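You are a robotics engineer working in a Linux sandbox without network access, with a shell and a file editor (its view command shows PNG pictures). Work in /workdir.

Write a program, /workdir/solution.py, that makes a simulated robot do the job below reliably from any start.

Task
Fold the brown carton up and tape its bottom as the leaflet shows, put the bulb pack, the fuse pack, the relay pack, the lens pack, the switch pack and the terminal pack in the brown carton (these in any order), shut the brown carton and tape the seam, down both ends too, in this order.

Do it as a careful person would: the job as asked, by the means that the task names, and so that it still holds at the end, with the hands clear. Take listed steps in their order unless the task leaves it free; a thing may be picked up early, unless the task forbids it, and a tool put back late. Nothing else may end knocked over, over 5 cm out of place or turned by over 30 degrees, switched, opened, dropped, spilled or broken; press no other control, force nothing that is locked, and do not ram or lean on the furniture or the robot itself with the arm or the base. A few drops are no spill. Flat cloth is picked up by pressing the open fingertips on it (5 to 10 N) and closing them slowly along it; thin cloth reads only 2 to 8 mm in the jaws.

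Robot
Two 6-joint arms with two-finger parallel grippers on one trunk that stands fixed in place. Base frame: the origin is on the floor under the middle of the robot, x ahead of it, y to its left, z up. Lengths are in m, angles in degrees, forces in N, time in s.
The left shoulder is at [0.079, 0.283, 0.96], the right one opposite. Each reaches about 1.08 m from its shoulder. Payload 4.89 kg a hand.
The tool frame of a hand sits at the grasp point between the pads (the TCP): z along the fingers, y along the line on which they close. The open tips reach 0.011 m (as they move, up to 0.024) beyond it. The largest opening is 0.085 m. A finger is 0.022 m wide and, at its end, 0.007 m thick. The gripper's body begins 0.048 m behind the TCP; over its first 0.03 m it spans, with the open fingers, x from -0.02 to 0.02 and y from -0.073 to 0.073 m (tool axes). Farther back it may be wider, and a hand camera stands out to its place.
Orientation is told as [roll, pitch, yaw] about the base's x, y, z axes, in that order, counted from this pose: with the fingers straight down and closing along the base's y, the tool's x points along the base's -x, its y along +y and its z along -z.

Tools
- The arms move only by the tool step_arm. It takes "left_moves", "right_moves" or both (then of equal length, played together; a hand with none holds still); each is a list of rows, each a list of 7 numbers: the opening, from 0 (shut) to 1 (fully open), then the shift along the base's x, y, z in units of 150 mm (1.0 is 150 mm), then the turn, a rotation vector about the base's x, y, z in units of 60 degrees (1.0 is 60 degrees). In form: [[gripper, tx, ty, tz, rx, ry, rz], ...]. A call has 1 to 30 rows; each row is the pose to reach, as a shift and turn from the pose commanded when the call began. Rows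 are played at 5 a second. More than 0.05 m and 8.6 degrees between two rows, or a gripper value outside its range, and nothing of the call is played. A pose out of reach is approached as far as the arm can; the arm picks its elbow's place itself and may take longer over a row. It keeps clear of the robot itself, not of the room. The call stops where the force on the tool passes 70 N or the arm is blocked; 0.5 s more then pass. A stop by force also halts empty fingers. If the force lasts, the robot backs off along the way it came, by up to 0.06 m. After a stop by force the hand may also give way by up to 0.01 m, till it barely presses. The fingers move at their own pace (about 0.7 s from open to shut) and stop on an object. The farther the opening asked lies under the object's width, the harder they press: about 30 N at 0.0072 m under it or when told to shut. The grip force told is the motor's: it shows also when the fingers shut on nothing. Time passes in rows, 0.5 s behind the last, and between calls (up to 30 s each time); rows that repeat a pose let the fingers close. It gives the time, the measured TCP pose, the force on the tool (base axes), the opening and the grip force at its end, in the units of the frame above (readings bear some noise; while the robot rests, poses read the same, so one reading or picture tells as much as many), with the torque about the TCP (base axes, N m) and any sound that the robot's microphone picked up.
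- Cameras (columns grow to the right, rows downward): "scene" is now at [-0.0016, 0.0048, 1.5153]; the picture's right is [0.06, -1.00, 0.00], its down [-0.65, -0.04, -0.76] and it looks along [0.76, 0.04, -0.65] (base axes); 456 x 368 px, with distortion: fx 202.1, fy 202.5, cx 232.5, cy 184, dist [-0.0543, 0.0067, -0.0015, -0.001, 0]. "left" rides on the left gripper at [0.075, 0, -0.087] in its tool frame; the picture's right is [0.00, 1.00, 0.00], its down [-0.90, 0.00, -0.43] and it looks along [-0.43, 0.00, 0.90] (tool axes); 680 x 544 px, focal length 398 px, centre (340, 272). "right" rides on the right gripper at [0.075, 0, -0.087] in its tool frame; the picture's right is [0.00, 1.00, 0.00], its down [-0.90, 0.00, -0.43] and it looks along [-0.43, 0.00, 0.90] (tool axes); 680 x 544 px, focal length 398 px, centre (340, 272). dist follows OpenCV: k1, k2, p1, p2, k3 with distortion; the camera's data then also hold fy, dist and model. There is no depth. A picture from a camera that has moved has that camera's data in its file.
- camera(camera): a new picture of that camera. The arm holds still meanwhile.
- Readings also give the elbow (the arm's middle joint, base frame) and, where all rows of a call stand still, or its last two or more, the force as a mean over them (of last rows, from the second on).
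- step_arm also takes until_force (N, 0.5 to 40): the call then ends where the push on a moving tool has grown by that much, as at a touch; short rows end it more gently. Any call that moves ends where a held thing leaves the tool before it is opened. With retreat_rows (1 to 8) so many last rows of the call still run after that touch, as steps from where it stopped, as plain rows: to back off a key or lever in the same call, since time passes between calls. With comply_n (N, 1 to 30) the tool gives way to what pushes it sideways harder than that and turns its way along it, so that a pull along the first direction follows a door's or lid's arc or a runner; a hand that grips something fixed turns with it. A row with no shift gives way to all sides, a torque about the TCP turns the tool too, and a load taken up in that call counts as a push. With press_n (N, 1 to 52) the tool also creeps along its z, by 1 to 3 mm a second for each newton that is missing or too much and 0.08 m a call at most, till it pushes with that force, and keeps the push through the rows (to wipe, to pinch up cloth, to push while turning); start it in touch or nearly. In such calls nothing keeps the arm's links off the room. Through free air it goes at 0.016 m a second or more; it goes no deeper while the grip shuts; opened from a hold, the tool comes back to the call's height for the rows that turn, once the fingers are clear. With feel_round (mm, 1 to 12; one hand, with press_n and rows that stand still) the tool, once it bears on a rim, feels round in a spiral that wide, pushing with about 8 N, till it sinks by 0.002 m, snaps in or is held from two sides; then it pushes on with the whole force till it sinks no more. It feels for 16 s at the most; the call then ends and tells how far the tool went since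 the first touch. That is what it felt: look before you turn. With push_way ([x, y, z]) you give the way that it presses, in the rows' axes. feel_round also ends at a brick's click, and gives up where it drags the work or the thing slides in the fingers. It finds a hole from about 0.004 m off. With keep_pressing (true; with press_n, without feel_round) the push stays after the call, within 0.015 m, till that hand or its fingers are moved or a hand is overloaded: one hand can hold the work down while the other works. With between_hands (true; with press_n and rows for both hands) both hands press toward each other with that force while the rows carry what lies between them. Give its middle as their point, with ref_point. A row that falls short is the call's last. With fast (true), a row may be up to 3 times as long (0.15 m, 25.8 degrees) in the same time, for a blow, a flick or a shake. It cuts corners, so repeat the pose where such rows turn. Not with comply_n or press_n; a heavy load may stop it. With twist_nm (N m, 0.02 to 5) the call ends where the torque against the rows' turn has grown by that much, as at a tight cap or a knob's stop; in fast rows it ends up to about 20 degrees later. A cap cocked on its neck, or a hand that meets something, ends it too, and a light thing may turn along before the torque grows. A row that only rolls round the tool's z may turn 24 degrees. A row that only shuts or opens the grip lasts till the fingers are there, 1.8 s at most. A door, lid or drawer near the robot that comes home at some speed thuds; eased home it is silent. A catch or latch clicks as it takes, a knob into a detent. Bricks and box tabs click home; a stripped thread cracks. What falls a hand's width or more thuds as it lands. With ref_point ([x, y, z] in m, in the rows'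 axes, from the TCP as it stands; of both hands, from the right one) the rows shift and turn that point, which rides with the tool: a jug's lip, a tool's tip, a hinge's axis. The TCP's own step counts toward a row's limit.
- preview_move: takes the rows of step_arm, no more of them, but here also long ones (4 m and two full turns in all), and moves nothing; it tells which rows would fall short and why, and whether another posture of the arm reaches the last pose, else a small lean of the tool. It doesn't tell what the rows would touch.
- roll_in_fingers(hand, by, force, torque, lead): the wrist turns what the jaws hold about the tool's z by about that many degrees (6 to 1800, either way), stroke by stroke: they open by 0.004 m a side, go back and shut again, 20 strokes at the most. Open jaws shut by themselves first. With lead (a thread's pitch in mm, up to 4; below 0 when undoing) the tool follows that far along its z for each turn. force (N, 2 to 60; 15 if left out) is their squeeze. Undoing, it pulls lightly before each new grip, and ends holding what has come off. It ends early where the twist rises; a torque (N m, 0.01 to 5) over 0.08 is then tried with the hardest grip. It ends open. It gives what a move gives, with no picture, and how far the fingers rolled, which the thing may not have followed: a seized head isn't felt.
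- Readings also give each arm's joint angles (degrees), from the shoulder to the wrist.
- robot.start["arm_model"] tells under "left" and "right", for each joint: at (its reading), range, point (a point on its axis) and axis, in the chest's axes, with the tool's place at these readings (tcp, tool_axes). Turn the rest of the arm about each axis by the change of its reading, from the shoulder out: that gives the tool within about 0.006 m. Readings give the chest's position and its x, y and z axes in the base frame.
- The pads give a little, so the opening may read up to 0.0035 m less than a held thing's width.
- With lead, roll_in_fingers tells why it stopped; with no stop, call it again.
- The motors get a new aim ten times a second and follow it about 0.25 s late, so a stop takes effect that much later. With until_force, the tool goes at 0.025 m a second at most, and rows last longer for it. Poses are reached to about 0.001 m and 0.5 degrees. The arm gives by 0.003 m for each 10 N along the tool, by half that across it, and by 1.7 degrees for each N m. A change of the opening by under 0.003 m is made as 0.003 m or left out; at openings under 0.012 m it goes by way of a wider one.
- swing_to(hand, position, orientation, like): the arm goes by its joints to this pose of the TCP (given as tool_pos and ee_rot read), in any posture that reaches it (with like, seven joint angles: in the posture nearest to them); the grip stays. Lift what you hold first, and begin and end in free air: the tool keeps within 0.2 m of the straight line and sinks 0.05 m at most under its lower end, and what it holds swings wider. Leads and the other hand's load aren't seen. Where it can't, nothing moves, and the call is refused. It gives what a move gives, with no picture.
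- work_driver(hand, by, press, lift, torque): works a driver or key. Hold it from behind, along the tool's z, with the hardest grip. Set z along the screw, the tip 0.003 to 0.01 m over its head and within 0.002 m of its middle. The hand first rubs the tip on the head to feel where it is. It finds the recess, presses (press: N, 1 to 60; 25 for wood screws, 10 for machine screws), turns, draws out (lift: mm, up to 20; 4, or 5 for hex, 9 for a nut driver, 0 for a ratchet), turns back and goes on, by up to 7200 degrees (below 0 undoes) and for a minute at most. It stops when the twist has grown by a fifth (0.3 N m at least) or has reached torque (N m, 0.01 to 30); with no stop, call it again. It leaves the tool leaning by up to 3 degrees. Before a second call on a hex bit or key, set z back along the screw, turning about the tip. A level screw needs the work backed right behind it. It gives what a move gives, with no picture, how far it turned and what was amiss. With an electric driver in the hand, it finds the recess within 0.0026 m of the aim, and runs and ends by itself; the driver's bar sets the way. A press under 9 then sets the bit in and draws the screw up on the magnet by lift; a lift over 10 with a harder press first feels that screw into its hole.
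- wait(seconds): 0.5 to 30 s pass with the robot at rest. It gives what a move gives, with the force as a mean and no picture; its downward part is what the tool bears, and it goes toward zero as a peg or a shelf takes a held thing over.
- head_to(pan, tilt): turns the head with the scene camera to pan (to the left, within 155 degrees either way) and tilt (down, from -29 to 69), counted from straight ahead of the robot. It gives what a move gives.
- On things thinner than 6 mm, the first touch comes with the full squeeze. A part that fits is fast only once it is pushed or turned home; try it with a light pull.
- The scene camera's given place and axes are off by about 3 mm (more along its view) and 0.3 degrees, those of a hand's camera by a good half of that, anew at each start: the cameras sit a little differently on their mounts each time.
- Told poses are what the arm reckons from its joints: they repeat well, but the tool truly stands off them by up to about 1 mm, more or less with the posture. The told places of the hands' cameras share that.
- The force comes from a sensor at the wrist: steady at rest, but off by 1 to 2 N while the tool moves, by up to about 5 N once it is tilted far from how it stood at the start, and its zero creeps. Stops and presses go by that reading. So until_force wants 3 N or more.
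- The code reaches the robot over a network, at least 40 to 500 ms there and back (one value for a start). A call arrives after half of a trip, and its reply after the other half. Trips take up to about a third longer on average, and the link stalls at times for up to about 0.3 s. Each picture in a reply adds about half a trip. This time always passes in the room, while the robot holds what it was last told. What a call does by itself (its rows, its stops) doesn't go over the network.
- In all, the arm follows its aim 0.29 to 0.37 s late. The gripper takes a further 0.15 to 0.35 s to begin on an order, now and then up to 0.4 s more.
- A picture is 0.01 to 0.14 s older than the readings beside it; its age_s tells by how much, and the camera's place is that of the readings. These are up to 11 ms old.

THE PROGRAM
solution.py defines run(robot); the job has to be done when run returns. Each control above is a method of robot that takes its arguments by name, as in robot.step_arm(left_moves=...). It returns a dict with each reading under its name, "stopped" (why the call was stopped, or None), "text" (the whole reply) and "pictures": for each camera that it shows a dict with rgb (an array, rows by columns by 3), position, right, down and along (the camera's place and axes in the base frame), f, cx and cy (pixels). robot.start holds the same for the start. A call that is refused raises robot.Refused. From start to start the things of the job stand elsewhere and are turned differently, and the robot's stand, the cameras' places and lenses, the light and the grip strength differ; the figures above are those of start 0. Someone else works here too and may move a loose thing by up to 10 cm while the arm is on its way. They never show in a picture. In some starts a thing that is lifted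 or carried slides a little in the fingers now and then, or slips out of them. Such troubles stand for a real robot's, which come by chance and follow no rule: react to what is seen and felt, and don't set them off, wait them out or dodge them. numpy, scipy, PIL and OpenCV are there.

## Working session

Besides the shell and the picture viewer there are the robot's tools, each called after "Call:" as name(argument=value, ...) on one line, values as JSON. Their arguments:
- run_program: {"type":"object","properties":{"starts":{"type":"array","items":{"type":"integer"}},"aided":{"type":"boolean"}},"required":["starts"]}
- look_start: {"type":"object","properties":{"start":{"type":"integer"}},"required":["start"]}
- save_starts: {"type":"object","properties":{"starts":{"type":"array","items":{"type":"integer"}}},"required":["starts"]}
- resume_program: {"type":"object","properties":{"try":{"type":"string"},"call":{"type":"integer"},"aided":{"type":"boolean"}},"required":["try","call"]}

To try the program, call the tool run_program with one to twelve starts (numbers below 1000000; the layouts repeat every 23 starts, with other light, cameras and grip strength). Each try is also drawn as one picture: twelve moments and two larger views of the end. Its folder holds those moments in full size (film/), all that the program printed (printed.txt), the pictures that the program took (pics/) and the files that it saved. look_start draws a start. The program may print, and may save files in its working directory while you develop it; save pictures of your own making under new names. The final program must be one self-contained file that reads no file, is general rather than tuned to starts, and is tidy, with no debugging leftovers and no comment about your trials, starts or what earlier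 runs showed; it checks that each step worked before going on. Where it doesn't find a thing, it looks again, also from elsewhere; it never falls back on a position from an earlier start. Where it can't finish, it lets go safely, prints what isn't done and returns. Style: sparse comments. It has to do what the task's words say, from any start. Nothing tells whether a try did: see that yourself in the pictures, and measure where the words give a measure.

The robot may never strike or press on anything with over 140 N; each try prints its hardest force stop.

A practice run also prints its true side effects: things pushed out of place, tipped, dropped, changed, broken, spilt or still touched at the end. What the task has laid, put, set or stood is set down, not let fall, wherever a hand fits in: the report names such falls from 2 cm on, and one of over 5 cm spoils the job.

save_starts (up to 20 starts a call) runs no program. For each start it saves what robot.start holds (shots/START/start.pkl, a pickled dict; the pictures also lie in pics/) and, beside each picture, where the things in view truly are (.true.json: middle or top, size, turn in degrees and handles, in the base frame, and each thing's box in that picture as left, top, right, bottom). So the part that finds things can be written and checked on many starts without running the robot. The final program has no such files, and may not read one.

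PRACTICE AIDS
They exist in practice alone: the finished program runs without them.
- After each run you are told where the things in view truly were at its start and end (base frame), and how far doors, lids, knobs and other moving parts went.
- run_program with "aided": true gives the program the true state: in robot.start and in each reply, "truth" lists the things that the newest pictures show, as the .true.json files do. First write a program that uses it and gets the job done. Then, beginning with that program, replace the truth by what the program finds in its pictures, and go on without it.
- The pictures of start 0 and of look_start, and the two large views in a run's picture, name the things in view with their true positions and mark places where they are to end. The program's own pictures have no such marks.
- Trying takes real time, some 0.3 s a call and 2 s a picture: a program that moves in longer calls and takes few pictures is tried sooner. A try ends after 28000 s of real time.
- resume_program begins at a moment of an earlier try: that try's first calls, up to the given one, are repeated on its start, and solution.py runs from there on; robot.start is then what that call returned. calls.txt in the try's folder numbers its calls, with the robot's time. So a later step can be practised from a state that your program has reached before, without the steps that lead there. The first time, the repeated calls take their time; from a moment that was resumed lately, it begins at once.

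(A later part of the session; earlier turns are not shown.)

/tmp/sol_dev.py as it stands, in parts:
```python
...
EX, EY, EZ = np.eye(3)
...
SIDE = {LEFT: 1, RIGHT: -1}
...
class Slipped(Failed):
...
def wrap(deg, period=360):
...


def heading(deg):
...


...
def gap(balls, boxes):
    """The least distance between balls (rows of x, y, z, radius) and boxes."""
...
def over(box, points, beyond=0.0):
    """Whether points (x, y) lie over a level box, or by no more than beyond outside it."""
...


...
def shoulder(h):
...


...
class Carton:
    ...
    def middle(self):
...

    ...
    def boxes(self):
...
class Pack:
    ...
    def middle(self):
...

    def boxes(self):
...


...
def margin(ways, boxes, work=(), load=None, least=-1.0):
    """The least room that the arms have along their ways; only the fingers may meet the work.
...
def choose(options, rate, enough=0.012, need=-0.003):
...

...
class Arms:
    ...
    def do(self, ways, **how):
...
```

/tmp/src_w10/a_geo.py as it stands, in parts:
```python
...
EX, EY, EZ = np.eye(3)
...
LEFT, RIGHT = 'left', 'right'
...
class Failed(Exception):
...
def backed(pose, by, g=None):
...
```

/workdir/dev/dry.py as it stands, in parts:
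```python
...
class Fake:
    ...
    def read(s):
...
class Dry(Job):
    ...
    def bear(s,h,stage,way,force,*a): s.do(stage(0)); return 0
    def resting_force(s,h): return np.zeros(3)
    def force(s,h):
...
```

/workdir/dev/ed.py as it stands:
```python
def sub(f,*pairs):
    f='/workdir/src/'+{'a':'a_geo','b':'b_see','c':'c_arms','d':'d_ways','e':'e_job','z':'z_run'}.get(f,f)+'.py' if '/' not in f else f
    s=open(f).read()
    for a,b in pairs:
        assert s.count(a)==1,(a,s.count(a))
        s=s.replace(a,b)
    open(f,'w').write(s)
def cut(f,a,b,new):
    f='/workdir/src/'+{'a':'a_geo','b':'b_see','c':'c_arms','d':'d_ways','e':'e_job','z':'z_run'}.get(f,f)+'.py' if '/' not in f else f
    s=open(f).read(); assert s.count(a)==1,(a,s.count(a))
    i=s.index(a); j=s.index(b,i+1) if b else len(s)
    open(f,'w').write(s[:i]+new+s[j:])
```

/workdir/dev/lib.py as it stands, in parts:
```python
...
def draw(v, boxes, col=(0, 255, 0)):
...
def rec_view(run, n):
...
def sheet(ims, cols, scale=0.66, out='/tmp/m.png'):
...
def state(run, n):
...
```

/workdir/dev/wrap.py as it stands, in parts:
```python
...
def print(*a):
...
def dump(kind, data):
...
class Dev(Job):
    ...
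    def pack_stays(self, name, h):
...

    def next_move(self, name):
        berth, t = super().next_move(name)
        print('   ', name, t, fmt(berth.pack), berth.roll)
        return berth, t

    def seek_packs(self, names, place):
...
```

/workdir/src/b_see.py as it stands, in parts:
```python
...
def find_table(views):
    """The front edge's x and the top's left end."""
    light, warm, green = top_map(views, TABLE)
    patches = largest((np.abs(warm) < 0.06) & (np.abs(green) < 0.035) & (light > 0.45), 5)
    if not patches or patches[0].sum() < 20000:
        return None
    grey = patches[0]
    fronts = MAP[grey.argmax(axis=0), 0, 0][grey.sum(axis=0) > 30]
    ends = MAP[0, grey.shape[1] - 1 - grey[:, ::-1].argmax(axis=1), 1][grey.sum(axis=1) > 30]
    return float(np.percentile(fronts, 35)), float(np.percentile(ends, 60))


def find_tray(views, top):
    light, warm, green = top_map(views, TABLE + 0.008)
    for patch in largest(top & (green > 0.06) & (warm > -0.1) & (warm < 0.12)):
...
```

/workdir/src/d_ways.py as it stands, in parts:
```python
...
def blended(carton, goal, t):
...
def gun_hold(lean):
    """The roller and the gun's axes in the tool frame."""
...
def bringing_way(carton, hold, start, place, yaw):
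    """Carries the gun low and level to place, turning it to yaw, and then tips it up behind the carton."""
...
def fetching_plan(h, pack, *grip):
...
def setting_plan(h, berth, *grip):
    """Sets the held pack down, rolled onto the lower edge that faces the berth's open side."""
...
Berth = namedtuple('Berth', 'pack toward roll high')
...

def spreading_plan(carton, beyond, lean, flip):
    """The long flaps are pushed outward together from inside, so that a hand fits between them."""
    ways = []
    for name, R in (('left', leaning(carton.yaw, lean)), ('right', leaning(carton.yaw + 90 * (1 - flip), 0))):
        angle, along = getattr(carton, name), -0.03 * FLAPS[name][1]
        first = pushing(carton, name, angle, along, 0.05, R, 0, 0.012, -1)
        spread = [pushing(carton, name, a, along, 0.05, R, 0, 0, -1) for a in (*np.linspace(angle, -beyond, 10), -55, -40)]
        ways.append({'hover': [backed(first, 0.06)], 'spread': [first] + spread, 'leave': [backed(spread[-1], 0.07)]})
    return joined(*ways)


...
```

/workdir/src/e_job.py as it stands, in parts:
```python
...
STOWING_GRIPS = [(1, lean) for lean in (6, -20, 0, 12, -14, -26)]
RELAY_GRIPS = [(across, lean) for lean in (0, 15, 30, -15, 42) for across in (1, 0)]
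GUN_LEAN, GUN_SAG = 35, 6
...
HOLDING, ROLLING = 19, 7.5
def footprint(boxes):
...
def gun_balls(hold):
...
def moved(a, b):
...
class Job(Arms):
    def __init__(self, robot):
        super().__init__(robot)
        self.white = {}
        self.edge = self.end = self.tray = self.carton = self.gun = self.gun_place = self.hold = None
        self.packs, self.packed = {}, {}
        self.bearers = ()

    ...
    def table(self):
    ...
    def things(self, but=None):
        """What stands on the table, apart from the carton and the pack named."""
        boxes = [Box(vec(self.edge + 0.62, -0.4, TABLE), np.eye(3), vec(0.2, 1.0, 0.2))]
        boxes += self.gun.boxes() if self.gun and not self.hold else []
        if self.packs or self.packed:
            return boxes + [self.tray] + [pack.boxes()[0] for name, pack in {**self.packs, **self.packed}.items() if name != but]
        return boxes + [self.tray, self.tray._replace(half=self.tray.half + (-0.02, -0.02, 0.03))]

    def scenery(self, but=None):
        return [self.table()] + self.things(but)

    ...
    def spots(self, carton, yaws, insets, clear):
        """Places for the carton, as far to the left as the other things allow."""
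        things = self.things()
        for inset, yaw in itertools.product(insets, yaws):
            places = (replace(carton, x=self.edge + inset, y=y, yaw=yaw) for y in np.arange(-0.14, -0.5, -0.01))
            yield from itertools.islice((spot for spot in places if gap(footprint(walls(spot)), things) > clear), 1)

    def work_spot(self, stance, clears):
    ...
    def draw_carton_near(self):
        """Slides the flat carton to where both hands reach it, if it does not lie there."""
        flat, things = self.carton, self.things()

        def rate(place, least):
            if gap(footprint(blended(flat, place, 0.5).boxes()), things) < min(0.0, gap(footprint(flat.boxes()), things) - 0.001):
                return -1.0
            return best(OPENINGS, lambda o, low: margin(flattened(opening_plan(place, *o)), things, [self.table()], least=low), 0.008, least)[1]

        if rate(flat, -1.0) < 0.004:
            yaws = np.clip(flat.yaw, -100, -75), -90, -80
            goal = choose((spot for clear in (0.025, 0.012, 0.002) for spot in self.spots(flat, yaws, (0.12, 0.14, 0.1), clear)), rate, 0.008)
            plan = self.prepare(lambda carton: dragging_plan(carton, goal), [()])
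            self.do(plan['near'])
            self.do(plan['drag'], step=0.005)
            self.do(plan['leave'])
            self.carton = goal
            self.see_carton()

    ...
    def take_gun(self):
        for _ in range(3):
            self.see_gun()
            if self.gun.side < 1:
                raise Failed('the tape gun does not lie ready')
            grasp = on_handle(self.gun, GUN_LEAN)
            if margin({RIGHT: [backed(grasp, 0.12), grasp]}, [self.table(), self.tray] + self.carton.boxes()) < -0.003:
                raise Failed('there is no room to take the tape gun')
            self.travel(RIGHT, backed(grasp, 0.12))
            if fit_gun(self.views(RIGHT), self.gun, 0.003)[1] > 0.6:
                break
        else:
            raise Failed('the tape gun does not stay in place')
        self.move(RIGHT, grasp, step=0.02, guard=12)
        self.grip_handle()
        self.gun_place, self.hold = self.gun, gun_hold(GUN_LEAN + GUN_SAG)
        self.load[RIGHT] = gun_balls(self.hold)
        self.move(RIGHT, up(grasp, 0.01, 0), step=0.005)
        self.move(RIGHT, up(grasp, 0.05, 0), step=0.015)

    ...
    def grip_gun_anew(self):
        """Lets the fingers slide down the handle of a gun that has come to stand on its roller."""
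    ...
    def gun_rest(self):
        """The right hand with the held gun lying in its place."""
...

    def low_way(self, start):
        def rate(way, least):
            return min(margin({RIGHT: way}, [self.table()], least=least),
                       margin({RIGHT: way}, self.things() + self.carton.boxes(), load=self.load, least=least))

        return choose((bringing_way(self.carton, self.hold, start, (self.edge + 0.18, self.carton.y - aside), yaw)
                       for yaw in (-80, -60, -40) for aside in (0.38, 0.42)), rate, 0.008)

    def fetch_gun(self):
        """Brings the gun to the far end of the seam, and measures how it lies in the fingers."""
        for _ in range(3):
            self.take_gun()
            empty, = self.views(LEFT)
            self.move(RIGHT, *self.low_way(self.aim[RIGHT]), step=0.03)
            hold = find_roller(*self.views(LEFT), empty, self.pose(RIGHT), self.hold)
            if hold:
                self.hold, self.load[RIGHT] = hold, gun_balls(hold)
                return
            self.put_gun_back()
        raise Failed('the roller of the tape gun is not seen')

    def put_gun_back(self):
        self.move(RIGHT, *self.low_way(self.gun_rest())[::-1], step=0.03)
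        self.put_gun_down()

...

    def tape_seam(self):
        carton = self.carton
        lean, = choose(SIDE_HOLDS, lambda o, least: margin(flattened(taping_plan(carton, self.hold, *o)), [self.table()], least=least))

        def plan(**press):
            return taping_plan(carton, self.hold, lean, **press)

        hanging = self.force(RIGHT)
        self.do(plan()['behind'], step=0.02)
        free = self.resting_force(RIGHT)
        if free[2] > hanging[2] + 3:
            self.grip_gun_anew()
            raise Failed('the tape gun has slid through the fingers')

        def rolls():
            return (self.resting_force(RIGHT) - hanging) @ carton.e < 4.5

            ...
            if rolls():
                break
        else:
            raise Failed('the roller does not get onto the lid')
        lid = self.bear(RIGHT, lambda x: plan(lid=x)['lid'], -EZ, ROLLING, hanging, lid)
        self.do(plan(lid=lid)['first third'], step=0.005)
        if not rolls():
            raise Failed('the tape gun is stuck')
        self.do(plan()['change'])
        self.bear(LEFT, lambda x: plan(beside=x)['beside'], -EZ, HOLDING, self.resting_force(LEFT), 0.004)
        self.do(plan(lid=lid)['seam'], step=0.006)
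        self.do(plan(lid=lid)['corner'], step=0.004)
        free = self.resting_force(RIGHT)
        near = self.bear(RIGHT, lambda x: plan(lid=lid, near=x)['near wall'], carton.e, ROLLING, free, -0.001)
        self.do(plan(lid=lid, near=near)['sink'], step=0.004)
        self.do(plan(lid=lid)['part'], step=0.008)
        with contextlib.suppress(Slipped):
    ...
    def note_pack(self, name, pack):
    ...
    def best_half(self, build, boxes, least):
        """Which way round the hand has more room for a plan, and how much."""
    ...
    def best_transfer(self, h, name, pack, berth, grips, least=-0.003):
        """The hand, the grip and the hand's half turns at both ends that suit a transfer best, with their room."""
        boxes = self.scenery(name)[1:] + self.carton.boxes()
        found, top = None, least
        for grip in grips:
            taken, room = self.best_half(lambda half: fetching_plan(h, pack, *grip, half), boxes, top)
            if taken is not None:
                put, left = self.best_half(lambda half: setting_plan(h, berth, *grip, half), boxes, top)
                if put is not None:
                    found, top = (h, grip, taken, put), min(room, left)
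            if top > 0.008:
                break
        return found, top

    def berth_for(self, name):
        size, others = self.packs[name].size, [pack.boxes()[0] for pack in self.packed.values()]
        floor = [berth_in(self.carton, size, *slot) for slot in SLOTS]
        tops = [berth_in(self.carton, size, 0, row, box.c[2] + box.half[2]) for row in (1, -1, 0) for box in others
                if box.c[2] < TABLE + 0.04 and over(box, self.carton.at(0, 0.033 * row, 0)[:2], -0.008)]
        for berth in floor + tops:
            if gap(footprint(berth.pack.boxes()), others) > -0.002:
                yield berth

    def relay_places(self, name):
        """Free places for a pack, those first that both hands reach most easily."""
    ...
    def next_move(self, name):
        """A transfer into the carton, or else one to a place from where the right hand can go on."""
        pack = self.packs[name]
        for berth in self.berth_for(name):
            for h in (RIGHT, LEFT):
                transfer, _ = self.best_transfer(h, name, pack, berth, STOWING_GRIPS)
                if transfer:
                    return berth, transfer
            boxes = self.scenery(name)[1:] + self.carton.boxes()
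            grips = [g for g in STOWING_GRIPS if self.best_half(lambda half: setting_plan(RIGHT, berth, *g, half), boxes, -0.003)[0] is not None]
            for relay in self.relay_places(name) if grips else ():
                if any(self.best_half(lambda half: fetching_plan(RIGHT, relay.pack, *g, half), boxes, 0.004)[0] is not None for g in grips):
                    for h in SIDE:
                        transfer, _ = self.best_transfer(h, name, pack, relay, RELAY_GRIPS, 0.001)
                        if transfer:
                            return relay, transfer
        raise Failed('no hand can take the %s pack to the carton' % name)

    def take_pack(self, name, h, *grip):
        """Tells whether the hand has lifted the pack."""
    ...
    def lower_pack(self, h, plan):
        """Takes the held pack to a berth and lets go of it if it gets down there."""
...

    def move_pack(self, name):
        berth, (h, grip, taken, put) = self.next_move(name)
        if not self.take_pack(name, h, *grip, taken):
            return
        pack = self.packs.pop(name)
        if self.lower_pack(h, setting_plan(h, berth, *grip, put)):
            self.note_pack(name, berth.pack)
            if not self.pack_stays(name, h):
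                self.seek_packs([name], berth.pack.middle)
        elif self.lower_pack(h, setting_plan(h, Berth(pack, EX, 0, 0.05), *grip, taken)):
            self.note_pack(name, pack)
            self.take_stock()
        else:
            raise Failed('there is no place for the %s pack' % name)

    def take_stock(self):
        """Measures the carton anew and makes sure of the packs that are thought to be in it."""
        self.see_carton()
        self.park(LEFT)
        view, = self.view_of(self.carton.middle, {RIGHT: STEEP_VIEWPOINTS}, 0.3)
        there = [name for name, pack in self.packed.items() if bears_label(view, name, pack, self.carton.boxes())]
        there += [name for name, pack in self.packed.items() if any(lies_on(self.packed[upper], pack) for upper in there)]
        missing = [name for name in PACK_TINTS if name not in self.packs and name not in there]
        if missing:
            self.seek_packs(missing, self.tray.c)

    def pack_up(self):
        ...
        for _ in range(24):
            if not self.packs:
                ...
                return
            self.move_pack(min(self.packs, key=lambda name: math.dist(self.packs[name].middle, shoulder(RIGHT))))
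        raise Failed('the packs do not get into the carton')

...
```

```bash
cd /workdir && cat > /tmp/r.py <<'EOF'
exec(open('/workdir/dev/lib.py').read())
ims=[]
for run,n,s in (('063_start52',457,457),('063_start52',829,829),('063_start52',860,860)):
    v=rec_view(run,n); st=state(run,s)
    ims.append(draw(v,[p.boxes()[0] for p in st['packed'].values()])[20:400,130:560])
sheet(ims,3,1.2)
EOF
python3 /tmp/r.py; sed -n '/^def bears_label/,/^def find_roller/p' src/b_see.py | head -90
```

```text
def bears_label(view, name, pack, hidden):
    """Whether the top face shows the pack's colour, with print on it."""
    box, = pack.boxes()
    points = box.c + np.array(list(itertools.product(*[np.linspace(-0.8, 0.8, 32)] * 2, [1]))) * box.half @ box.R.T
    pixels = view.project(points).reshape(32, 32, 2)
    seen = (view.sample(view.open, pixels) > 0) & ~blocked(view.eye, points, hidden).reshape(32, 32)
    tint = view.sample(view.tint, pixels)
    light = np.log(tint[..., 0] + 0.03)
    printed = np.hypot(*np.gradient(light)) > 0.08
    return (seen.mean() > 0.25 and PACK_TINTS[name](*tint[seen].T).mean() > 0.3 and printed[seen].mean() > 0.25
            and (light - median_filter(light, 13))[seen].mean() * LIGHTER_PRINT.get(name, 0) >= 0)


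def fit_pack(view, name, guess, yaws, hidden):
    """The pack within about 0.015 m of the guess and how well it fits."""
    found = (None, 0.0)
    for (dx, dy), yaw in itertools.product(((0, 0), (0.01, 0), (-0.01, 0), (0, 0.01), (0, -0.01)), yaws):
        pack = replace(guess, x=guess.x + dx, y=guess.y + dy, yaw=guess.yaw + yaw)
        pack, _ = fit([view], pack, dict(x=0.009, y=0.009, yaw=20), 2, hidden, spacing=0.005)
        pack, quality = fit([view], pack, dict(x=0.003, y=0.003, yaw=5), 2, hidden, spacing=0.005)
        if quality > found[1] and bears_label(view, name, pack, hidden):
            found = (pack, quality)
        if found[1] > 0.87:
            break
    return found


def find_pack(view, name, region, floor_at, hidden):
    """A pack by its colour and print; it may stand on any of its sides."""
    tint = top_map([view], TABLE + 0.04, hidden)
    printed = np.hypot(*np.gradient(np.log(tint[0] + 0.1))) > 0.12
    share = np.prod([np.minimum(cv2.blur((mask & region).astype(np.float32), (19, 19)), most)
                     for mask, most in ((PACK_TINTS[name](*tint), 0.7), (printed, 0.4))], axis=0)
    places = []
    while len(places) < 5 and share.max() > 0.02:
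        places.append(MAP[np.unravel_index(share.argmax(), share.shape)])
        share[np.linalg.norm(MAP - places[-1], axis=2) < 0.02] = 0
    found = (None, 0.68)
    for order, handicap in (((0, 1, 2), 0.0), ((0, 2, 1), 0.06), ((1, 2, 0), 0.06)):
        for x, y in places:
            if found[1] < 0.8:
                guess = Pack(x, y, 0, floor_at(x, y), tuple(PACK[i] for i in order))
                pack, quality = fit_pack(view, name, guess, (0, 45, 90, 135), hidden)
                found = max(found, (pack, quality - handicap), key=quality_of)
    return found[0]


def find_roller(view, empty, hand, hold):
```

View /tmp/m.png

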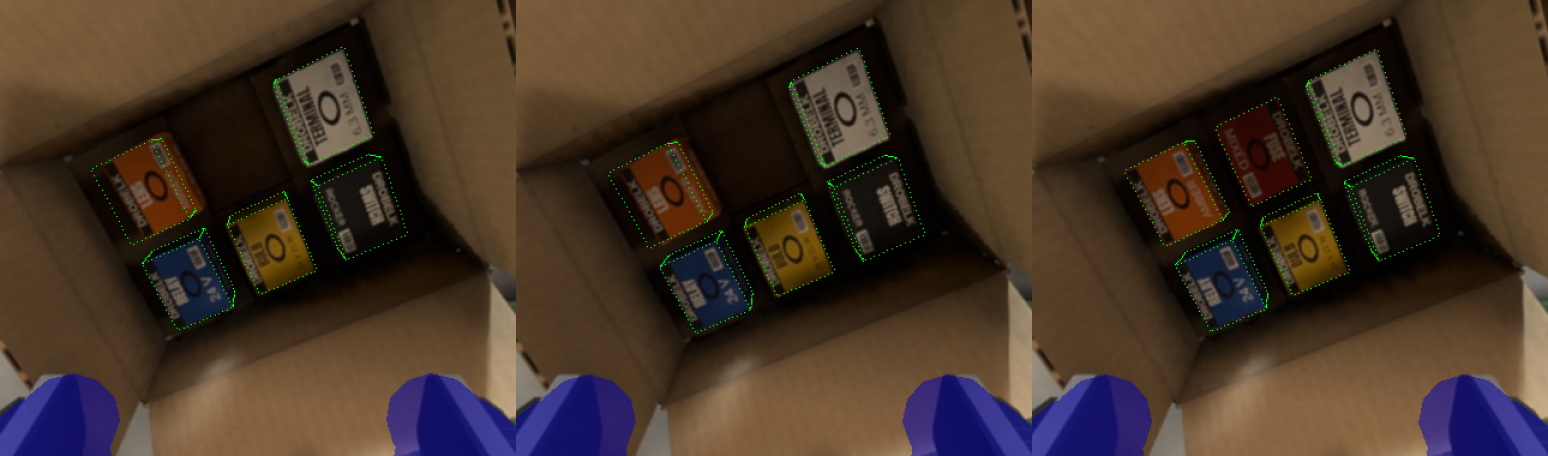

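```bash
cd /workdir && python3 - <<'EOF'
exec(open('/workdir/dev/ed.py').read())
cut('e',"        hanging = self.force(RIGHT)\n","        self.do(plan()['change'])","""        lid = self.start_tape(plan)
""")
sub('e',("""    def tape_seam(self):""",'''    def start_tape(self, plan):
        """Rolls the tape up the far wall and onto the lid; returns the extra press that the lid needs."""
        hanging, e = self.force(RIGHT), self.carton.e

        def far_wall(extra):
            if self.force(RIGHT)[2] > hanging[2] + 3.5:
                self.grip_gun_anew()
                raise Failed('the tape gun has slid through the fingers')
            return plan(far=extra)

        def rolls():
            return (self.resting_force(RIGHT) - hanging) @ e < 4.5

        self.do(plan()['behind'], step=0.02)
        far = self.bear(RIGHT, lambda x: far_wall(x)['far wall'], -e, ROLLING, self.resting_force(RIGHT), -0.003)
        self.do(far_wall(far)['rise'], step=0.005)
        for lid in np.arange(-0.001, -0.035, -0.003):
            self.do(plan(lid=lid)['lid'], step=0.003)
            if rolls():
                lid = self.bear(RIGHT, lambda x: plan(lid=x)['lid'], -EZ, ROLLING, hanging, lid)
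                self.do(plan(lid=lid)['first third'], step=0.005)
                break
        if not rolls():
            raise Failed('the roller does not get onto the lid')
        return lid

    def tape_seam(self):'''),
("""            if margin({RIGHT: [backed(grasp, 0.12), grasp]}, [self.table(), self.tray] + self.carton.boxes()) < -0.003:
                raise Failed('there is no room to take the tape gun')
""","""            if margin({RIGHT: [backed(grasp, 0.12), grasp]}, [self.table(), self.tray] + self.carton.boxes()) < -0.003:
                raise Failed('there is no room to take the tape gun')
"""))
EOF
grep -h -A8 "tape_seam" runs/063_start*/log.txt | grep -E "^      #" | awk '{print $2,$3,$4,$6}' | awk '/e13[4-6]/{printf "\n"} {printf "%s ", $4}' | head -30; echo; grep -n "^PACK" src/a_geo.py src/b_see.py; sed -n 1,60p dev/dry.py; sed -n '/stand_carton/,/square_carton/p' runs/063_start44/log.txt | cut -c1-130 | head -30
```

```text
z-1.5 z-2.2 z-0.8 z-1.2 z6.9 z5.4 z5.0 z-2.4 z-1.6 z-1.6 z-2.1 z-1.8 z-1.5 z-1.7 
z-6.2 z-5.9 z-6.0 z-5.4 z-5.8 z1.4 z1.4 
z-5.8 z-6.1 z-5.7 z-6.0 z-5.3 z1.2 z1.3 
z-4.1 z-4.4 z-3.9 z-4.4 z-4.1 z1.9 z1.6 
z-3.6 z-3.7 z-3.2 z-3.1 z-3.9 z-3.4 z-0.8 
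z-7.2 z-7.0 z-7.2 z-6.9 z-6.6 z-1.1 z-1.3 z-6.9 z-7.4 z-7.6 z-8.0 z-6.8 z-5.7 z-5.8 
z-3.3 z6.0 z5.0 z6.5 z6.5 z6.5 z8.0 
z-3.5 z-3.5 z-2.9 z-2.9 z-3.3 z1.8 z1.9 
z-3.2 z-3.3 z-3.4 z-3.4 z-3.3 z-1.9 z-1.8 
z-4.3 z-3.9 z-3.8 z-4.2 z-3.4 z-2.2 z-2.7 
z-4.6 z-4.8 z-4.5 z-5.3 z-5.6 z-5.3 z-5.4 
z-3.9 z-4.1 z-4.6 z-4.2 z-4.0 z3.0 z2.8 
z-4.6 z-5.0 z-4.7 z-5.3 z-4.5 z1.1 z1.0 
z-1.3 z-1.5 z-1.4 z-0.7 z-1.2 z0.7 z0.5 
z-1.9 z-1.8 z-1.8 z-1.8 z-1.4 z0.3 z0.4 
z-4.6 z-4.5 z-4.4 z-3.7 z-4.1 z-4.2 z-5.7 
z-4.7 z-3.7 z-3.3 z-3.8 z-6.0 z-6.2 z2.3 
z-4.5 z-4.3 z-4.8 z-4.4 z-4.3 z-4.3 z-4.5 
z-5.0 z-4.6 z-4.5 z-4.8 z-4.5 z-4.9 z2.2 
z-1.1 z-1.5 z-0.8 z-1.1 z-0.4 z5.3 z5.3 
src/a_geo.py:21:PACK = (0.052, 0.042, 0.036)
src/b_see.py:281:PACK_TINTS = {
exec(open('/workdir/dev/worlds.py').read().split("if __name__")[0])
import pickle, traceback
EDGE={0:.676,2:.676,6:.676,9:.676,11:.584,12:.584,13:.63,16:.676,17:.676,1:.584,5:.584,7:.676,8:.63,10:.63,14:.676,15:.584,19:.63}
PARTS=dict(fore=slice(0,7),upper=slice(7,12),wrist=slice(12,16),flange=slice(17,20),hand=slice(20,None)); NEAR={}
class Fake:
    Refused=type('Refused',(Exception,),{})
    def __init__(s):
        s.p={LEFT:Pose(vec(.7064,.3743,1.0026),DOWN,1),RIGHT:Pose(vec(.58,-.208,.968),DOWN,1)}; s.t=0; s.n=0; s.start=s.read(); s.bad=[]
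    def read(s):
        r=dict(stopped=None,text='',clock=s.t)
        for h,p in s.p.items():
            q=joints(h,p)
            r.update({h+'_tool_pos':p.p,h+'_ee_rot':Rotation.from_matrix(p.R@DOWN.T).as_euler('xyz',degrees=True),h+'_gripper_width':p.g*SPAN,h+'_force':[0,0,0],h+'_joint angles':np.insert(q,2,0)})
        return r
    def wait(s,seconds): s.t+=seconds; s.n+=1; return s.read()
    def step_arm(s,until_force=None,**m):
        s.n+=1; seq={h:[s.p[h]] for h in SIDE}
        for k,rows in m.items():
            h=k[:-6]; a=b=s.p[h]; assert 1<=len(rows)<=30
            for r in rows:
                c=Pose(a.p+vec(*r[1:4])*.15,Rotation.from_rotvec(np.radians(vec(*r[4:])*60)).as_matrix()@a.R,r[0])
                assert math.dist(b.p,c.p)<=.05 and np.linalg.norm(rotvec(c.R@b.R.T))<=8.6 and 0<=r[0]<=1,(r,)
                q=joints(h,c); q0=joints(h,b)
                if q is None or freedom(q)<-0.031 or (q<LIMITS[:,0]).any() or (q>LIMITS[:,1]).any() or abs(q-q0).max()>100: raise Failed('FAKE reach %s %s %s'%(h,c.p,q))
                b=c; seq[h].append(c)
            s.p[h]=b
        s.t+=len(rows)*.2+.5
        where='/'.join([f.name for f in traceback.extract_stack() if f.filename.endswith('e_job.py')][-2:])
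        for i in range(1,len(rows)+1):
            A,B=(arm_balls(h,joints(h,p),p) for h in SIDE for p in [seq[h][min(i,len(seq[h])-1)]])
            D=np.linalg.norm(A[:,None,:3]-B[None,:,:3],axis=2)-A[:,None,3]-B[None,:,3]; D=np.minimum(D,D.T)
            for ka,a in PARTS.items():
                for kb,b in PARTS.items():
                    if ka<=kb: NEAR[ka,kb]=min(NEAR.get((ka,kb),(999,)),(round(D[a,b].min()*1000),where))
        return s.read()
class Dry(Job):
    def check_pinch(s,*h): pass
    def check_loads(s): pass
    def width(s,h): return .022 if hasattr(s,"aim") and s.aim[h].g==0 and h==RIGHT and not s.packs else Job.width(s,h)
    def clasp(s,h,w): s.grip(**{h:w/SPAN}); return True
    def squeeze(s,h): return 5
    def see_carton(s,free=(),viewpoints=dict.fromkeys(SIDE,VIEWPOINTS),others=()): s.view_of(s.carton.middle+EZ*.02,viewpoints,.42)
    def stays(s,h): return True
    def pack_stays(s,name,h): return True
    def seek_packs(s,names,place): s.park(RIGHT); s.view_of(place,{LEFT:STEEP_VIEWPOINTS},.3); s.packs=dict(s.true_packs)
    def tip_carton(s): s.k=0; Job.tip_carton(s)
    def views(s,*h): return [None]*len(h)
    def bear(s,h,stage,way,force,*a): s.do(stage(0)); return 0
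    def resting_force(s,h): return np.zeros(3)
    def force(s,h):
        s.k=getattr(s,'k',0)+1
        return -SIDE[h]*s.carton.e*10*((s.k-1)//2%2)
bears_label=lambda *a:True
tape_share=lambda *a:1
fit_gun=lambda v,g,far:(g,1)
find_roller=lambda v,e,p,hold:hold
fmt=lambda c:'(%.3f %.3f %d)'%(c.x,c.y,c.yaw)
_print=print
VERB=len(sys.argv)>3
def print(*a,**k):
== #6 t14 stand_carton fla(0.8784 -0.2562 -110.8 c90 n0 f0 r0 l0) 07:50
   #9 stays q0.64
   #12 stopped in row 3 (right hand): the held thing left the tool; the commanded pose is now the measured one
   #18 see fla(0.8644 -0.2577 -94.7 c90 n0 f0 r0 l0) q0.52  
   #18 see fla(0.8682 -0.2577 -100.5 c90 n0 f0 r0 l0) q0.89  
   #18 see fla(0.8682 -0.2575 -100.6 c90 n0 f0 r0 l0) q0.89  
   #18 see fla(0.8682 -0.2572 -100.3 c90 n0 f0 r0 l0) q0.90  
!! #18 Failed('there is no room for the arms') ['fold_up:2104', 'stand_carton:1504', 'prepare:1434', 'choose:778']
== #18 t45 let_go fla(0.8682 -0.2572 -100.3 c90 n0 f0 r0 l0) 07:51
   #24 see fla(0.8682 -0.2572 -100.3 c90 n0 f0 r0 l0) q0.90  
== #24 t55 stand_carton fla(0.8682 -0.2572 -100.3 c90 n0 f0 r0 l0) 07:51
   #27 stays q0.60
   #30 stopped in row 3 (right hand): the held thing left the tool; the commanded pose is now the measured one
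   #36 see fla(0.8630 -0.2584 -94.2 c90 n0 f0 r0 l0) q0.69  
   #41 stays q0.87
   #47 stopped in row 15 (left hand): the held thing left the tool; the commanded pose is now the measured one
   #61 see inv(0.7806 -0.1937 -46.3 c38 n0 f0 r0 l0) q0.87  
== #61 t162 square_carton inv(0.7806 -0.1937 -46.3 c38 n0 f0 r0 l0) 07:54
```

```bash
cd /workdir && grep -E "stays q(-|0\.[012])" runs/0[456]*/log.txt | head; for d in runs/05[46]_* runs/063_*; do echo -n "${d:5} "; grep -E " gun \(" $d/log.txt | awk '{printf "%s %s %s%s ", $3,$4,$5,$6}' | cut -c1-150; echo; done | awk 'NF>7 || 1' | python3 -c "
import sys,re
for l in sys.stdin:
    p=[tuple(map(float,m)) for m in re.findall(r'\((\S+) (\S+) (\S+?)\)',l)]
    if p and max(abs(q[0]-p[0][0])+abs(q[1]-p[0][1]) for q in p)>0.02: print(l.strip())
"
```

```text
runs/048_start14/log.txt:   #274 stays q0.24
runs/048_start14/log.txt:   #279 stays q0.04
runs/048_start14/log.txt:   #406 stays q0.13
056_start31 (0.7666 -0.5277 16.8)1 (0.8747 -0.4944 16.3)1 (0.8744 -0.4923 16.1)1 (0.8750 -0.4890 15.8)1
063_start43 (0.7058 -0.6146 17.0)1 (0.6751 -0.5242 -14.2)1 (0.7044 -0.6162 16.9)1 (0.7044 -0.6162 16.9)1 (0.7583 -0.2540 -104.5)1 (0.6826 -0.3572 -56.3)1 (0.7048
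063_start47 (0.7332 -0.6045 26.7)1 (0.8322 -0.5567 25.7)1 (0.8327 -0.5570 24.8)1 (0.8342 -0.5568 24.0)1
```

```bash
cd /workdir && python3 - <<'EOF'
exec(open('/workdir/dev/ed.py').read())
sub('e',("""        flat, things = self.carton, self.things()

        def rate(place, least):
            if gap(footprint(blended(flat, place, 0.5).boxes()), things) < min(0.0, gap(footprint(flat.boxes()), things) - 0.001):
""","""        things = self.things()

        def rate(place, least):
            if gap(footprint(blended(flat, place, 0.5).boxes()), things) < min(0.0, gap(footprint(flat.boxes()), things) - 0.001):
"""),
("""        if rate(flat, -1.0) < 0.004:
            yaws""","""        for _ in range(2):
            flat = self.carton
            if rate(flat, -1.0) >= 0.004:
                return
            yaws"""),
("""                raise Failed('there is no room to take the tape gun')
""","""                raise Failed('there is no room to take the tape gun')
            self.low_way(grasp, gun_hold(GUN_LEAN + GUN_SAG))
"""),
("""    def low_way(self, start):
        def rate(way, least):
            return min(margin({RIGHT: way}, [self.table()], least=least),
                       margin({RIGHT: way}, self.things() + self.carton.boxes(), load=self.load, least=least))

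        return choose((bringing_way(self.carton, self.hold, start,""","""    def low_way(self, start, hold):
        \"\"\"The way for the gun from start to the far end of the seam; fails if there is none.\"\"\"
        def rate(way, least):
            return min(margin({RIGHT: way}, [self.table()], least=least),
                       margin({RIGHT: way}, self.things() + self.carton.boxes(), load={RIGHT: gun_balls(hold)}, least=least))

        return choose((bringing_way(self.carton, hold, start,"""),
("self.low_way(self.aim[RIGHT])","self.low_way(self.aim[RIGHT], self.hold)"),
("self.low_way(self.gun_rest())","self.low_way(self.gun_rest(), self.hold)"),
("""        self.packs, self.packed = {}, {}
""","""        self.packs, self.packed, self.barred = {}, {}, []
"""),
("""            if gap(footprint(berth.pack.boxes()), others) > -0.002:
""","""            if gap(footprint(berth.pack.boxes()), others) > -0.002 and all(math.dist(berth.pack.middle, p) > 0.015 for p in self.barred):
"""),
("""    def next_move(self, name):
        \"\"\"A transfer into the carton, or else one to a place from where the right hand can go on.\"\"\"
        pack = self.packs[name]
        for berth in self.berth_for(name):
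""","""    def move_for(self, name):
        \"\"\"A transfer into the carton, or else one to a place from where the right hand can go on.\"\"\"
        pack, boxes = self.packs[name], self.things(name) + self.carton.boxes()

        def works(plan, h, place, grip, least=-0.003):
            return self.best_half(lambda half: plan(h, place, *grip, half), boxes, least)[0] is not None

        if not any(works(fetching_plan, h, pack, grip) for h in SIDE for grip in STOWING_GRIPS + RELAY_GRIPS):
            return None
        for berth in self.berth_for(name):
"""),
("""            boxes = self.scenery(name)[1:] + self.carton.boxes()
            grips = [g for g in STOWING_GRIPS if self.best_half(lambda half: setting_plan(RIGHT, berth, *g, half), boxes, -0.003)[0] is not None]
""","""            grips = [grip for grip in STOWING_GRIPS if works(setting_plan, RIGHT, berth, grip)]
"""),
("""                if any(self.best_half(lambda half: fetching_plan(RIGHT, relay.pack, *g, half), boxes, 0.004)[0] is not None for g in grips):
""","""                if any(works(fetching_plan, RIGHT, relay.pack, grip, 0.004) for grip in grips):
"""),
("""        raise Failed('no hand can take the %s pack to the carton' % name)
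""","""        return None

    def next_move(self):
        for name in sorted(self.packs, key=lambda name: math.dist(self.packs[name].middle, shoulder(RIGHT))):
            move = self.move_for(name)
            if move:
                return name, *move
        raise Failed('no hand can take a pack to the carton')
"""),
("        boxes = self.scenery(name)[1:] + self.carton.boxes()\n        found, top","        boxes = self.things(name) + self.carton.boxes()\n        found, top"),
("""    def scenery(self, but=None):
        return [self.table()] + self.things(but)""","""    def scenery(self):
        return [self.table()] + self.things()"""),
("self.move_pack(min(self.packs, key=lambda name: math.dist(self.packs[name].middle, shoulder(RIGHT))))","self.move_pack()"))
cut('e',"    def move_pack(self, name):","    def take_stock(self):",'''    def move_pack(self):
        name, berth, (h, grip, taken, put) = self.next_move()
        if not self.take_pack(name, h, *grip, taken):
            return
        pack = self.packs.pop(name)
        for place in (nudged(berth, by) for by in (0, 0.007, -0.007)):
            if self.lower_pack(h, setting_plan(h, place, *grip, put)):
                self.note_pack(name, place.pack)
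                if not self.pack_stays(name, h):
                    self.seek_packs([name], place.pack.middle)
                return
        self.barred.append(berth.pack.middle)
        if not self.lower_pack(h, setting_plan(h, Berth(pack, EX, 0, 0.05), *grip, taken)):
            raise Failed('there is no place for the %s pack' % name)
        self.note_pack(name, pack)
        self.take_stock()

''')
sub('d',('''def spreading_plan(''','''def nudged(berth, by):
    x, y, _ = berth.pack.middle + berth.toward * by
    return berth._replace(pack=replace(berth.pack, x=x, y=y))


def spreading_plan('''))
sub('/workdir/dev/wrap.py',("""    def next_move(self, name):
        berth, t = super().next_move(name)""","""    def next_move(self):
        name, berth, t = super().next_move()"""),("        return berth, t","        return name, berth, t"))
EOF
grep -n "scenery(name" src/*.py; cat > dev/crowd.py <<'EOF'
exec(open('/workdir/dev/lib.py').read())
import re,random
class R: start=None
def job_of(run):
    n=int(re.search(r'== #(\d+) \S+ move_pack',open('/workdir/runs/%s/log.txt'%run).read())[1])
    j=Job.__new__(Job); vars(j).update(state(run,n)); j.barred=[]; return j
rng=np.random.default_rng(int(sys.argv[1])); t0=time.time()
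for s in sys.argv[2].split(','):
  for rep in range(int(sys.argv[3])):
    j=job_of('063_start'+s); log=[]; shoved=set()
    try:
        for _ in range(24):
            if not j.packs: break
            name,berth,t=j.next_move()
            if name not in shoved and rng.random()<0.5:
                shoved.add(name); p=j.packs[name]
                for _ in range(50):
                    d=heading(rng.uniform(0,360))*rng.uniform(0.03,0.1); q=replace(p,x=p.x+d[0],y=p.y+d[1],yaw=p.yaw+rng.uniform(-1,1)*float(sys.argv[4]))
                    on=all(over(j.tray,c[:2],-0.005) for c in footprint(q.boxes()))
                    if on and gap(footprint(q.boxes()),[o.boxes()[0] for k,o in j.packs.items() if k!=name]+j.carton.boxes())>0.004: j.packs[name]=q; log.append('~'+name[0]); break
                continue
            shoved.add(name); j.note_pack(name,berth.pack); log.append(name[0]+t[0][0].upper())
        print(s,'ok',' '.join(log),int(time.time()-t0),flush=True)
    except Failed as e:
        print(s,'FAIL',' '.join(log),{k:(round(p.x,3),round(p.y,3),round(p.yaw)) for k,p in j.packs.items()},int(time.time()-t0),flush=True)
        pickle.dump(vars(j),open('/tmp/crowd_%s_%d.pkl'%(s,rep),'wb'))
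EOF
python3 - <<'EOF'
exec(open('/workdir/dev/lib.py').read())
import re
# how the packs were really shoved
for d in sorted(glob.glob('/workdir/runs/0[56][346]_*')):
    L=open(d+'/log.txt').read(); run=d.split('/')[-1]
    ns=[int(n) for n in re.findall(r'== #(\d+) \S+ move_pack',L)]
    for a,b in zip(ns,ns[1:]):
        seg=L[L.index('== #%d '%a):L.index('== #%d '%b)]
        if 'missing' in seg and 'True' not in seg:
            A,B=state(run,a),state(run,b)
            for k in A['packs']:
                p,q=A['packs'][k],B['packs'].get(k)
                if q and moved(p,q)>0.02: print('%s:%.0fmm,%.0fdeg,gap%.0f,%s'%(run[9:],1000*math.dist(p.middle,q.middle),wrap(p.yaw-q.yaw,180),1000*gap(footprint(q.boxes()),[o.boxes()[0] for n,o in B['packs'].items() if n!=k]+B['carton'].boxes()),'tray' if over(B['tray'],q.middle[:2]) else 'table'),end=' ')
EOF
```

```text
25:60mm,-0deg,gap35,tray 34:85mm,0deg,gap152,tray 21:99mm,-1deg,gap95,tray 23:69mm,1deg,gap51,tray 23:1mm,17deg,gap34,tray 26:80mm,0deg,gap46,tray 44:31mm,1deg,gap13,tray 45:62mm,1deg,gap30,tray 46:28mm,3deg,gap13,tray 49:90mm,1deg,gap34,tray 50:56mm,0deg,gap39,tray 54:30mm,1deg,gap14,tray 
```

```bash
cd /workdir && python3 - <<'EOF'
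exec(open('/workdir/dev/ed.py').read())
sub('e',("apart from the carton and the pack named.","apart from the carton and the thing named."),
("if self.gun and not self.hold else []","if self.gun and not self.hold and but != 'gun' else []"),
("margin({RIGHT: way}, self.things() + self.carton.boxes(), load={RIGHT","margin({RIGHT: way}, self.things('gun') + self.carton.boxes(), load={RIGHT"))
EOF
sed -i 's/j.carton.boxes())>0.004/j.carton.boxes())>0.010/' dev/crowd.py
(timeout 550 python3 dev/crowd.py 1 54,43,44,45,46 4 0 > /tmp/c1.txt 2>&1 &) ; timeout 550 python3 dev/crowd.py 2 48,49,50,51,52,53 4 0 > /tmp/c2.txt 2>&1; sleep 5; cat /tmp/c1.txt /tmp/c2.txt | cut -c1-220
```

```text
54 ok bR rR ~f fR ~s sR ~l lR tR 2
54 ok bR ~r rR ~f fR ~s sR ~l lL lR tR 4
54 ok bR rR ~f fR sR ~l lR tR 5
54 ok bR ~r rR fR sR ~l lR ~t tR 7
48 ok sR ~t tR ~r rR lR ~b bR fL fR 1
48 ok sR tR ~r rR ~l lR ~b bR fL fR 3
48 ok sR tR ~r rR ~l lR ~b bR fL fR 5
48 ok sR ~t tR rR lR ~b bR ~f fR 6
49 ok fR bR lR rR ~t tR sL 7
49 ok fR ~b bR lR ~r rL rR ~t tR sL 9
49 ok fR ~b bR lR rR ~t tR sL 10
49 ok fR bR ~l lR ~r rR tR sL 12
50 ok fR bR lR rL ~t tL tR sL sR 14
50 ok fR ~b bR ~l lL lR ~r rR ~t tR ~s sL sR 17
50 ok fR bR lR ~r rR ~t tR ~s sL sR 19
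50 ok fR bR ~l rL lL lR ~t tR sL sR 21
51 ok tR sR lR rR fR ~b bR 22
51 ok tR ~s sR lR ~r rR ~f fR ~b bR 24
51 ok tR sR ~l lR ~r rR ~f fR ~b bR 27
51 ok tR sR lR rR ~f fR ~b bR 28
52 ok sR ~t tR ~r rR ~l lR bL bR ~f fL fR 31
52 ok sR tR rL rR lL lR ~b bL bR ~f fL fR 33
52 ok sR tR rL rR ~l lL lR bL bR ~f fL fR 35
52 ok sR ~t tR rL rR ~l lR bL bR fL fR 37
53 ok tR sR ~l lR rL ~f fL ~b bL bR 38
53 ok tR ~s sR lR ~r rL ~f fR ~b bL bR 40
53 ok tR sR ~l lR rL fL ~b bR 41
53 ok tR sR lR ~r rR ~f fL ~b bL bR 43
```

```bash
cd /workdir && timeout 500 python3 dev/crowd.py 3 48,49,50,51,52,53,54 25 0 > /tmp/c2.txt 2>&1; cut -c1-200 /tmp/c1.txt | tail -17; grep -c ok /tmp/c2.txt; grep -v " ok " /tmp/c2.txt | cut -c1-250
```

```text
54 ok bR ~r rR fR sR ~l lR ~t tR 7
43 ok ~r sR rR rR ~b bR ~l lR ~f fR ~t tR 171
43 ok rR ~s bR sR lR fR ~t tR 172
43 ok rR sR ~b bR lR fR tR 174
43 ok rR sR bR lR fR ~t tR 175
44 ok ~t tR lR ~s sR ~r rR ~f fR ~b bL bR 177
44 ok tR lR sL sR ~r ~f fR rL rR ~b bL bR 179
44 ok ~t tR lR sL sR rR fL fR bL bR 180
44 ok ~t tR ~l lR sL sR rR fL fR ~b bL bR 182
45 ok fR ~b bR lR rR tR sR 183
45 ok fR bR lR rR ~t tR sR 185
45 ok fR bR lR rR ~t tR ~s sR 187
45 ok fR ~b bR ~l lR rR ~t tR ~s sR 189
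46 ok ~f lL lR fR bR tL tR rL sL sR 366
46 ok fR ~l lR bR ~t tR rL sL sR 368
46 ok ~f fL fR lR bR tL tR ~r rR sL sR 369
46 ok fR lR ~b bR ~t tR rL ~s sL sR 371
92
```

```bash
cd /workdir && python3 - <<'EOF'
exec(open('/workdir/dev/ed.py').read())
sub('e',("""        if not any(works(fetching_plan, h, pack, grip) for h in SIDE for grip in STOWING_GRIPS + RELAY_GRIPS):
            return None
""","""        takes = {h: [grip for grip in RELAY_GRIPS if works(fetching_plan, h, pack, grip, 0.001)] for h in SIDE}
"""),
("for relay in self.relay_places(name) if grips else ():","for relay in self.relay_places(name) if grips and any(takes.values()) else ():"),
("self.best_transfer(h, name, pack, relay, RELAY_GRIPS, 0.001)","self.best_transfer(h, name, pack, relay, takes[h], 0.001)"))
EOF
(timeout 500 python3 dev/crowd.py 1 54,43,44,45,46 30 0 > /tmp/c1.txt 2>&1 &) ; timeout 500 python3 dev/crowd.py 3 48,49,50,51,52,53 30 0 > /tmp/c2.txt 2>&1; for f in /tmp/c1.txt /tmp/c2.txt; do grep -c " ok " $f; tail -1 $f; grep -v " ok " $f | cut -c1-250; done
```

```text
150
46 ok fR ~l lR bR ~t tL ~r rL sL sR 289
180
53 ok tR sR lR rL ~f fL ~b bL bR 358
```

```bash
cd /workdir && python3 - <<'EOF'
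exec(open('/workdir/dev/lib.py').read())
import re
for d in sorted(glob.glob('/workdir/runs/0[456]*_*')):
    try: L=open(d+'/log.txt').read()
    except: continue
    run=d.split('/')[-1]
    for m in re.finditer(r"!! #(\d+) Slipped.*move_pack.*",L):
        ns=[int(n) for n in re.findall(r'== #(\d+) \S+ (?:move_pack|restore_gun)',L)]
        k=int(m[1]); a=max(n for n in ns if n<=k); b=min([n for n in ns if n>k] or [0])
        if not b: continue
        A,B=state(run,a),state(run,b)
        name=re.search(r'== #%d .*\n +(\w+)'%a,L)[1]
        p=B['packs'].get(name) or B['packed'].get(name)
        print(run,k,name,'IN' if name in B['packed'] else 'out',p and ('%.3f %.3f'%(p.x-B['edge'],p.y),p.size),re.findall(r"'(\w+):",m[0])[2:4])
EOF
```

```text
048_start16 316 relay out ('0.194 -0.007', (0.052, 0.042, 0.036)) ['take_pack', 'play']
054_start42 323 terminal out ('0.264 0.006', (0.052, 0.042, 0.036)) ['lower_pack', 'arrive']
056_start41 281 relay out ('0.139 0.107', (0.052, 0.042, 0.036)) ['take_pack', 'play']
063_start49 366 switch out ('0.193 -0.044', (0.052, 0.036, 0.042)) ['lower_pack', 'arrive']
063_start50 262 fuse out ('0.082 0.070', (0.052, 0.042, 0.036)) ['lower_pack', 'arrive']
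```

```bash
cd /workdir && dev/build work && python3 -m pyflakes solution.py 2>/dev/null | head
```

```text
2387 lines
```

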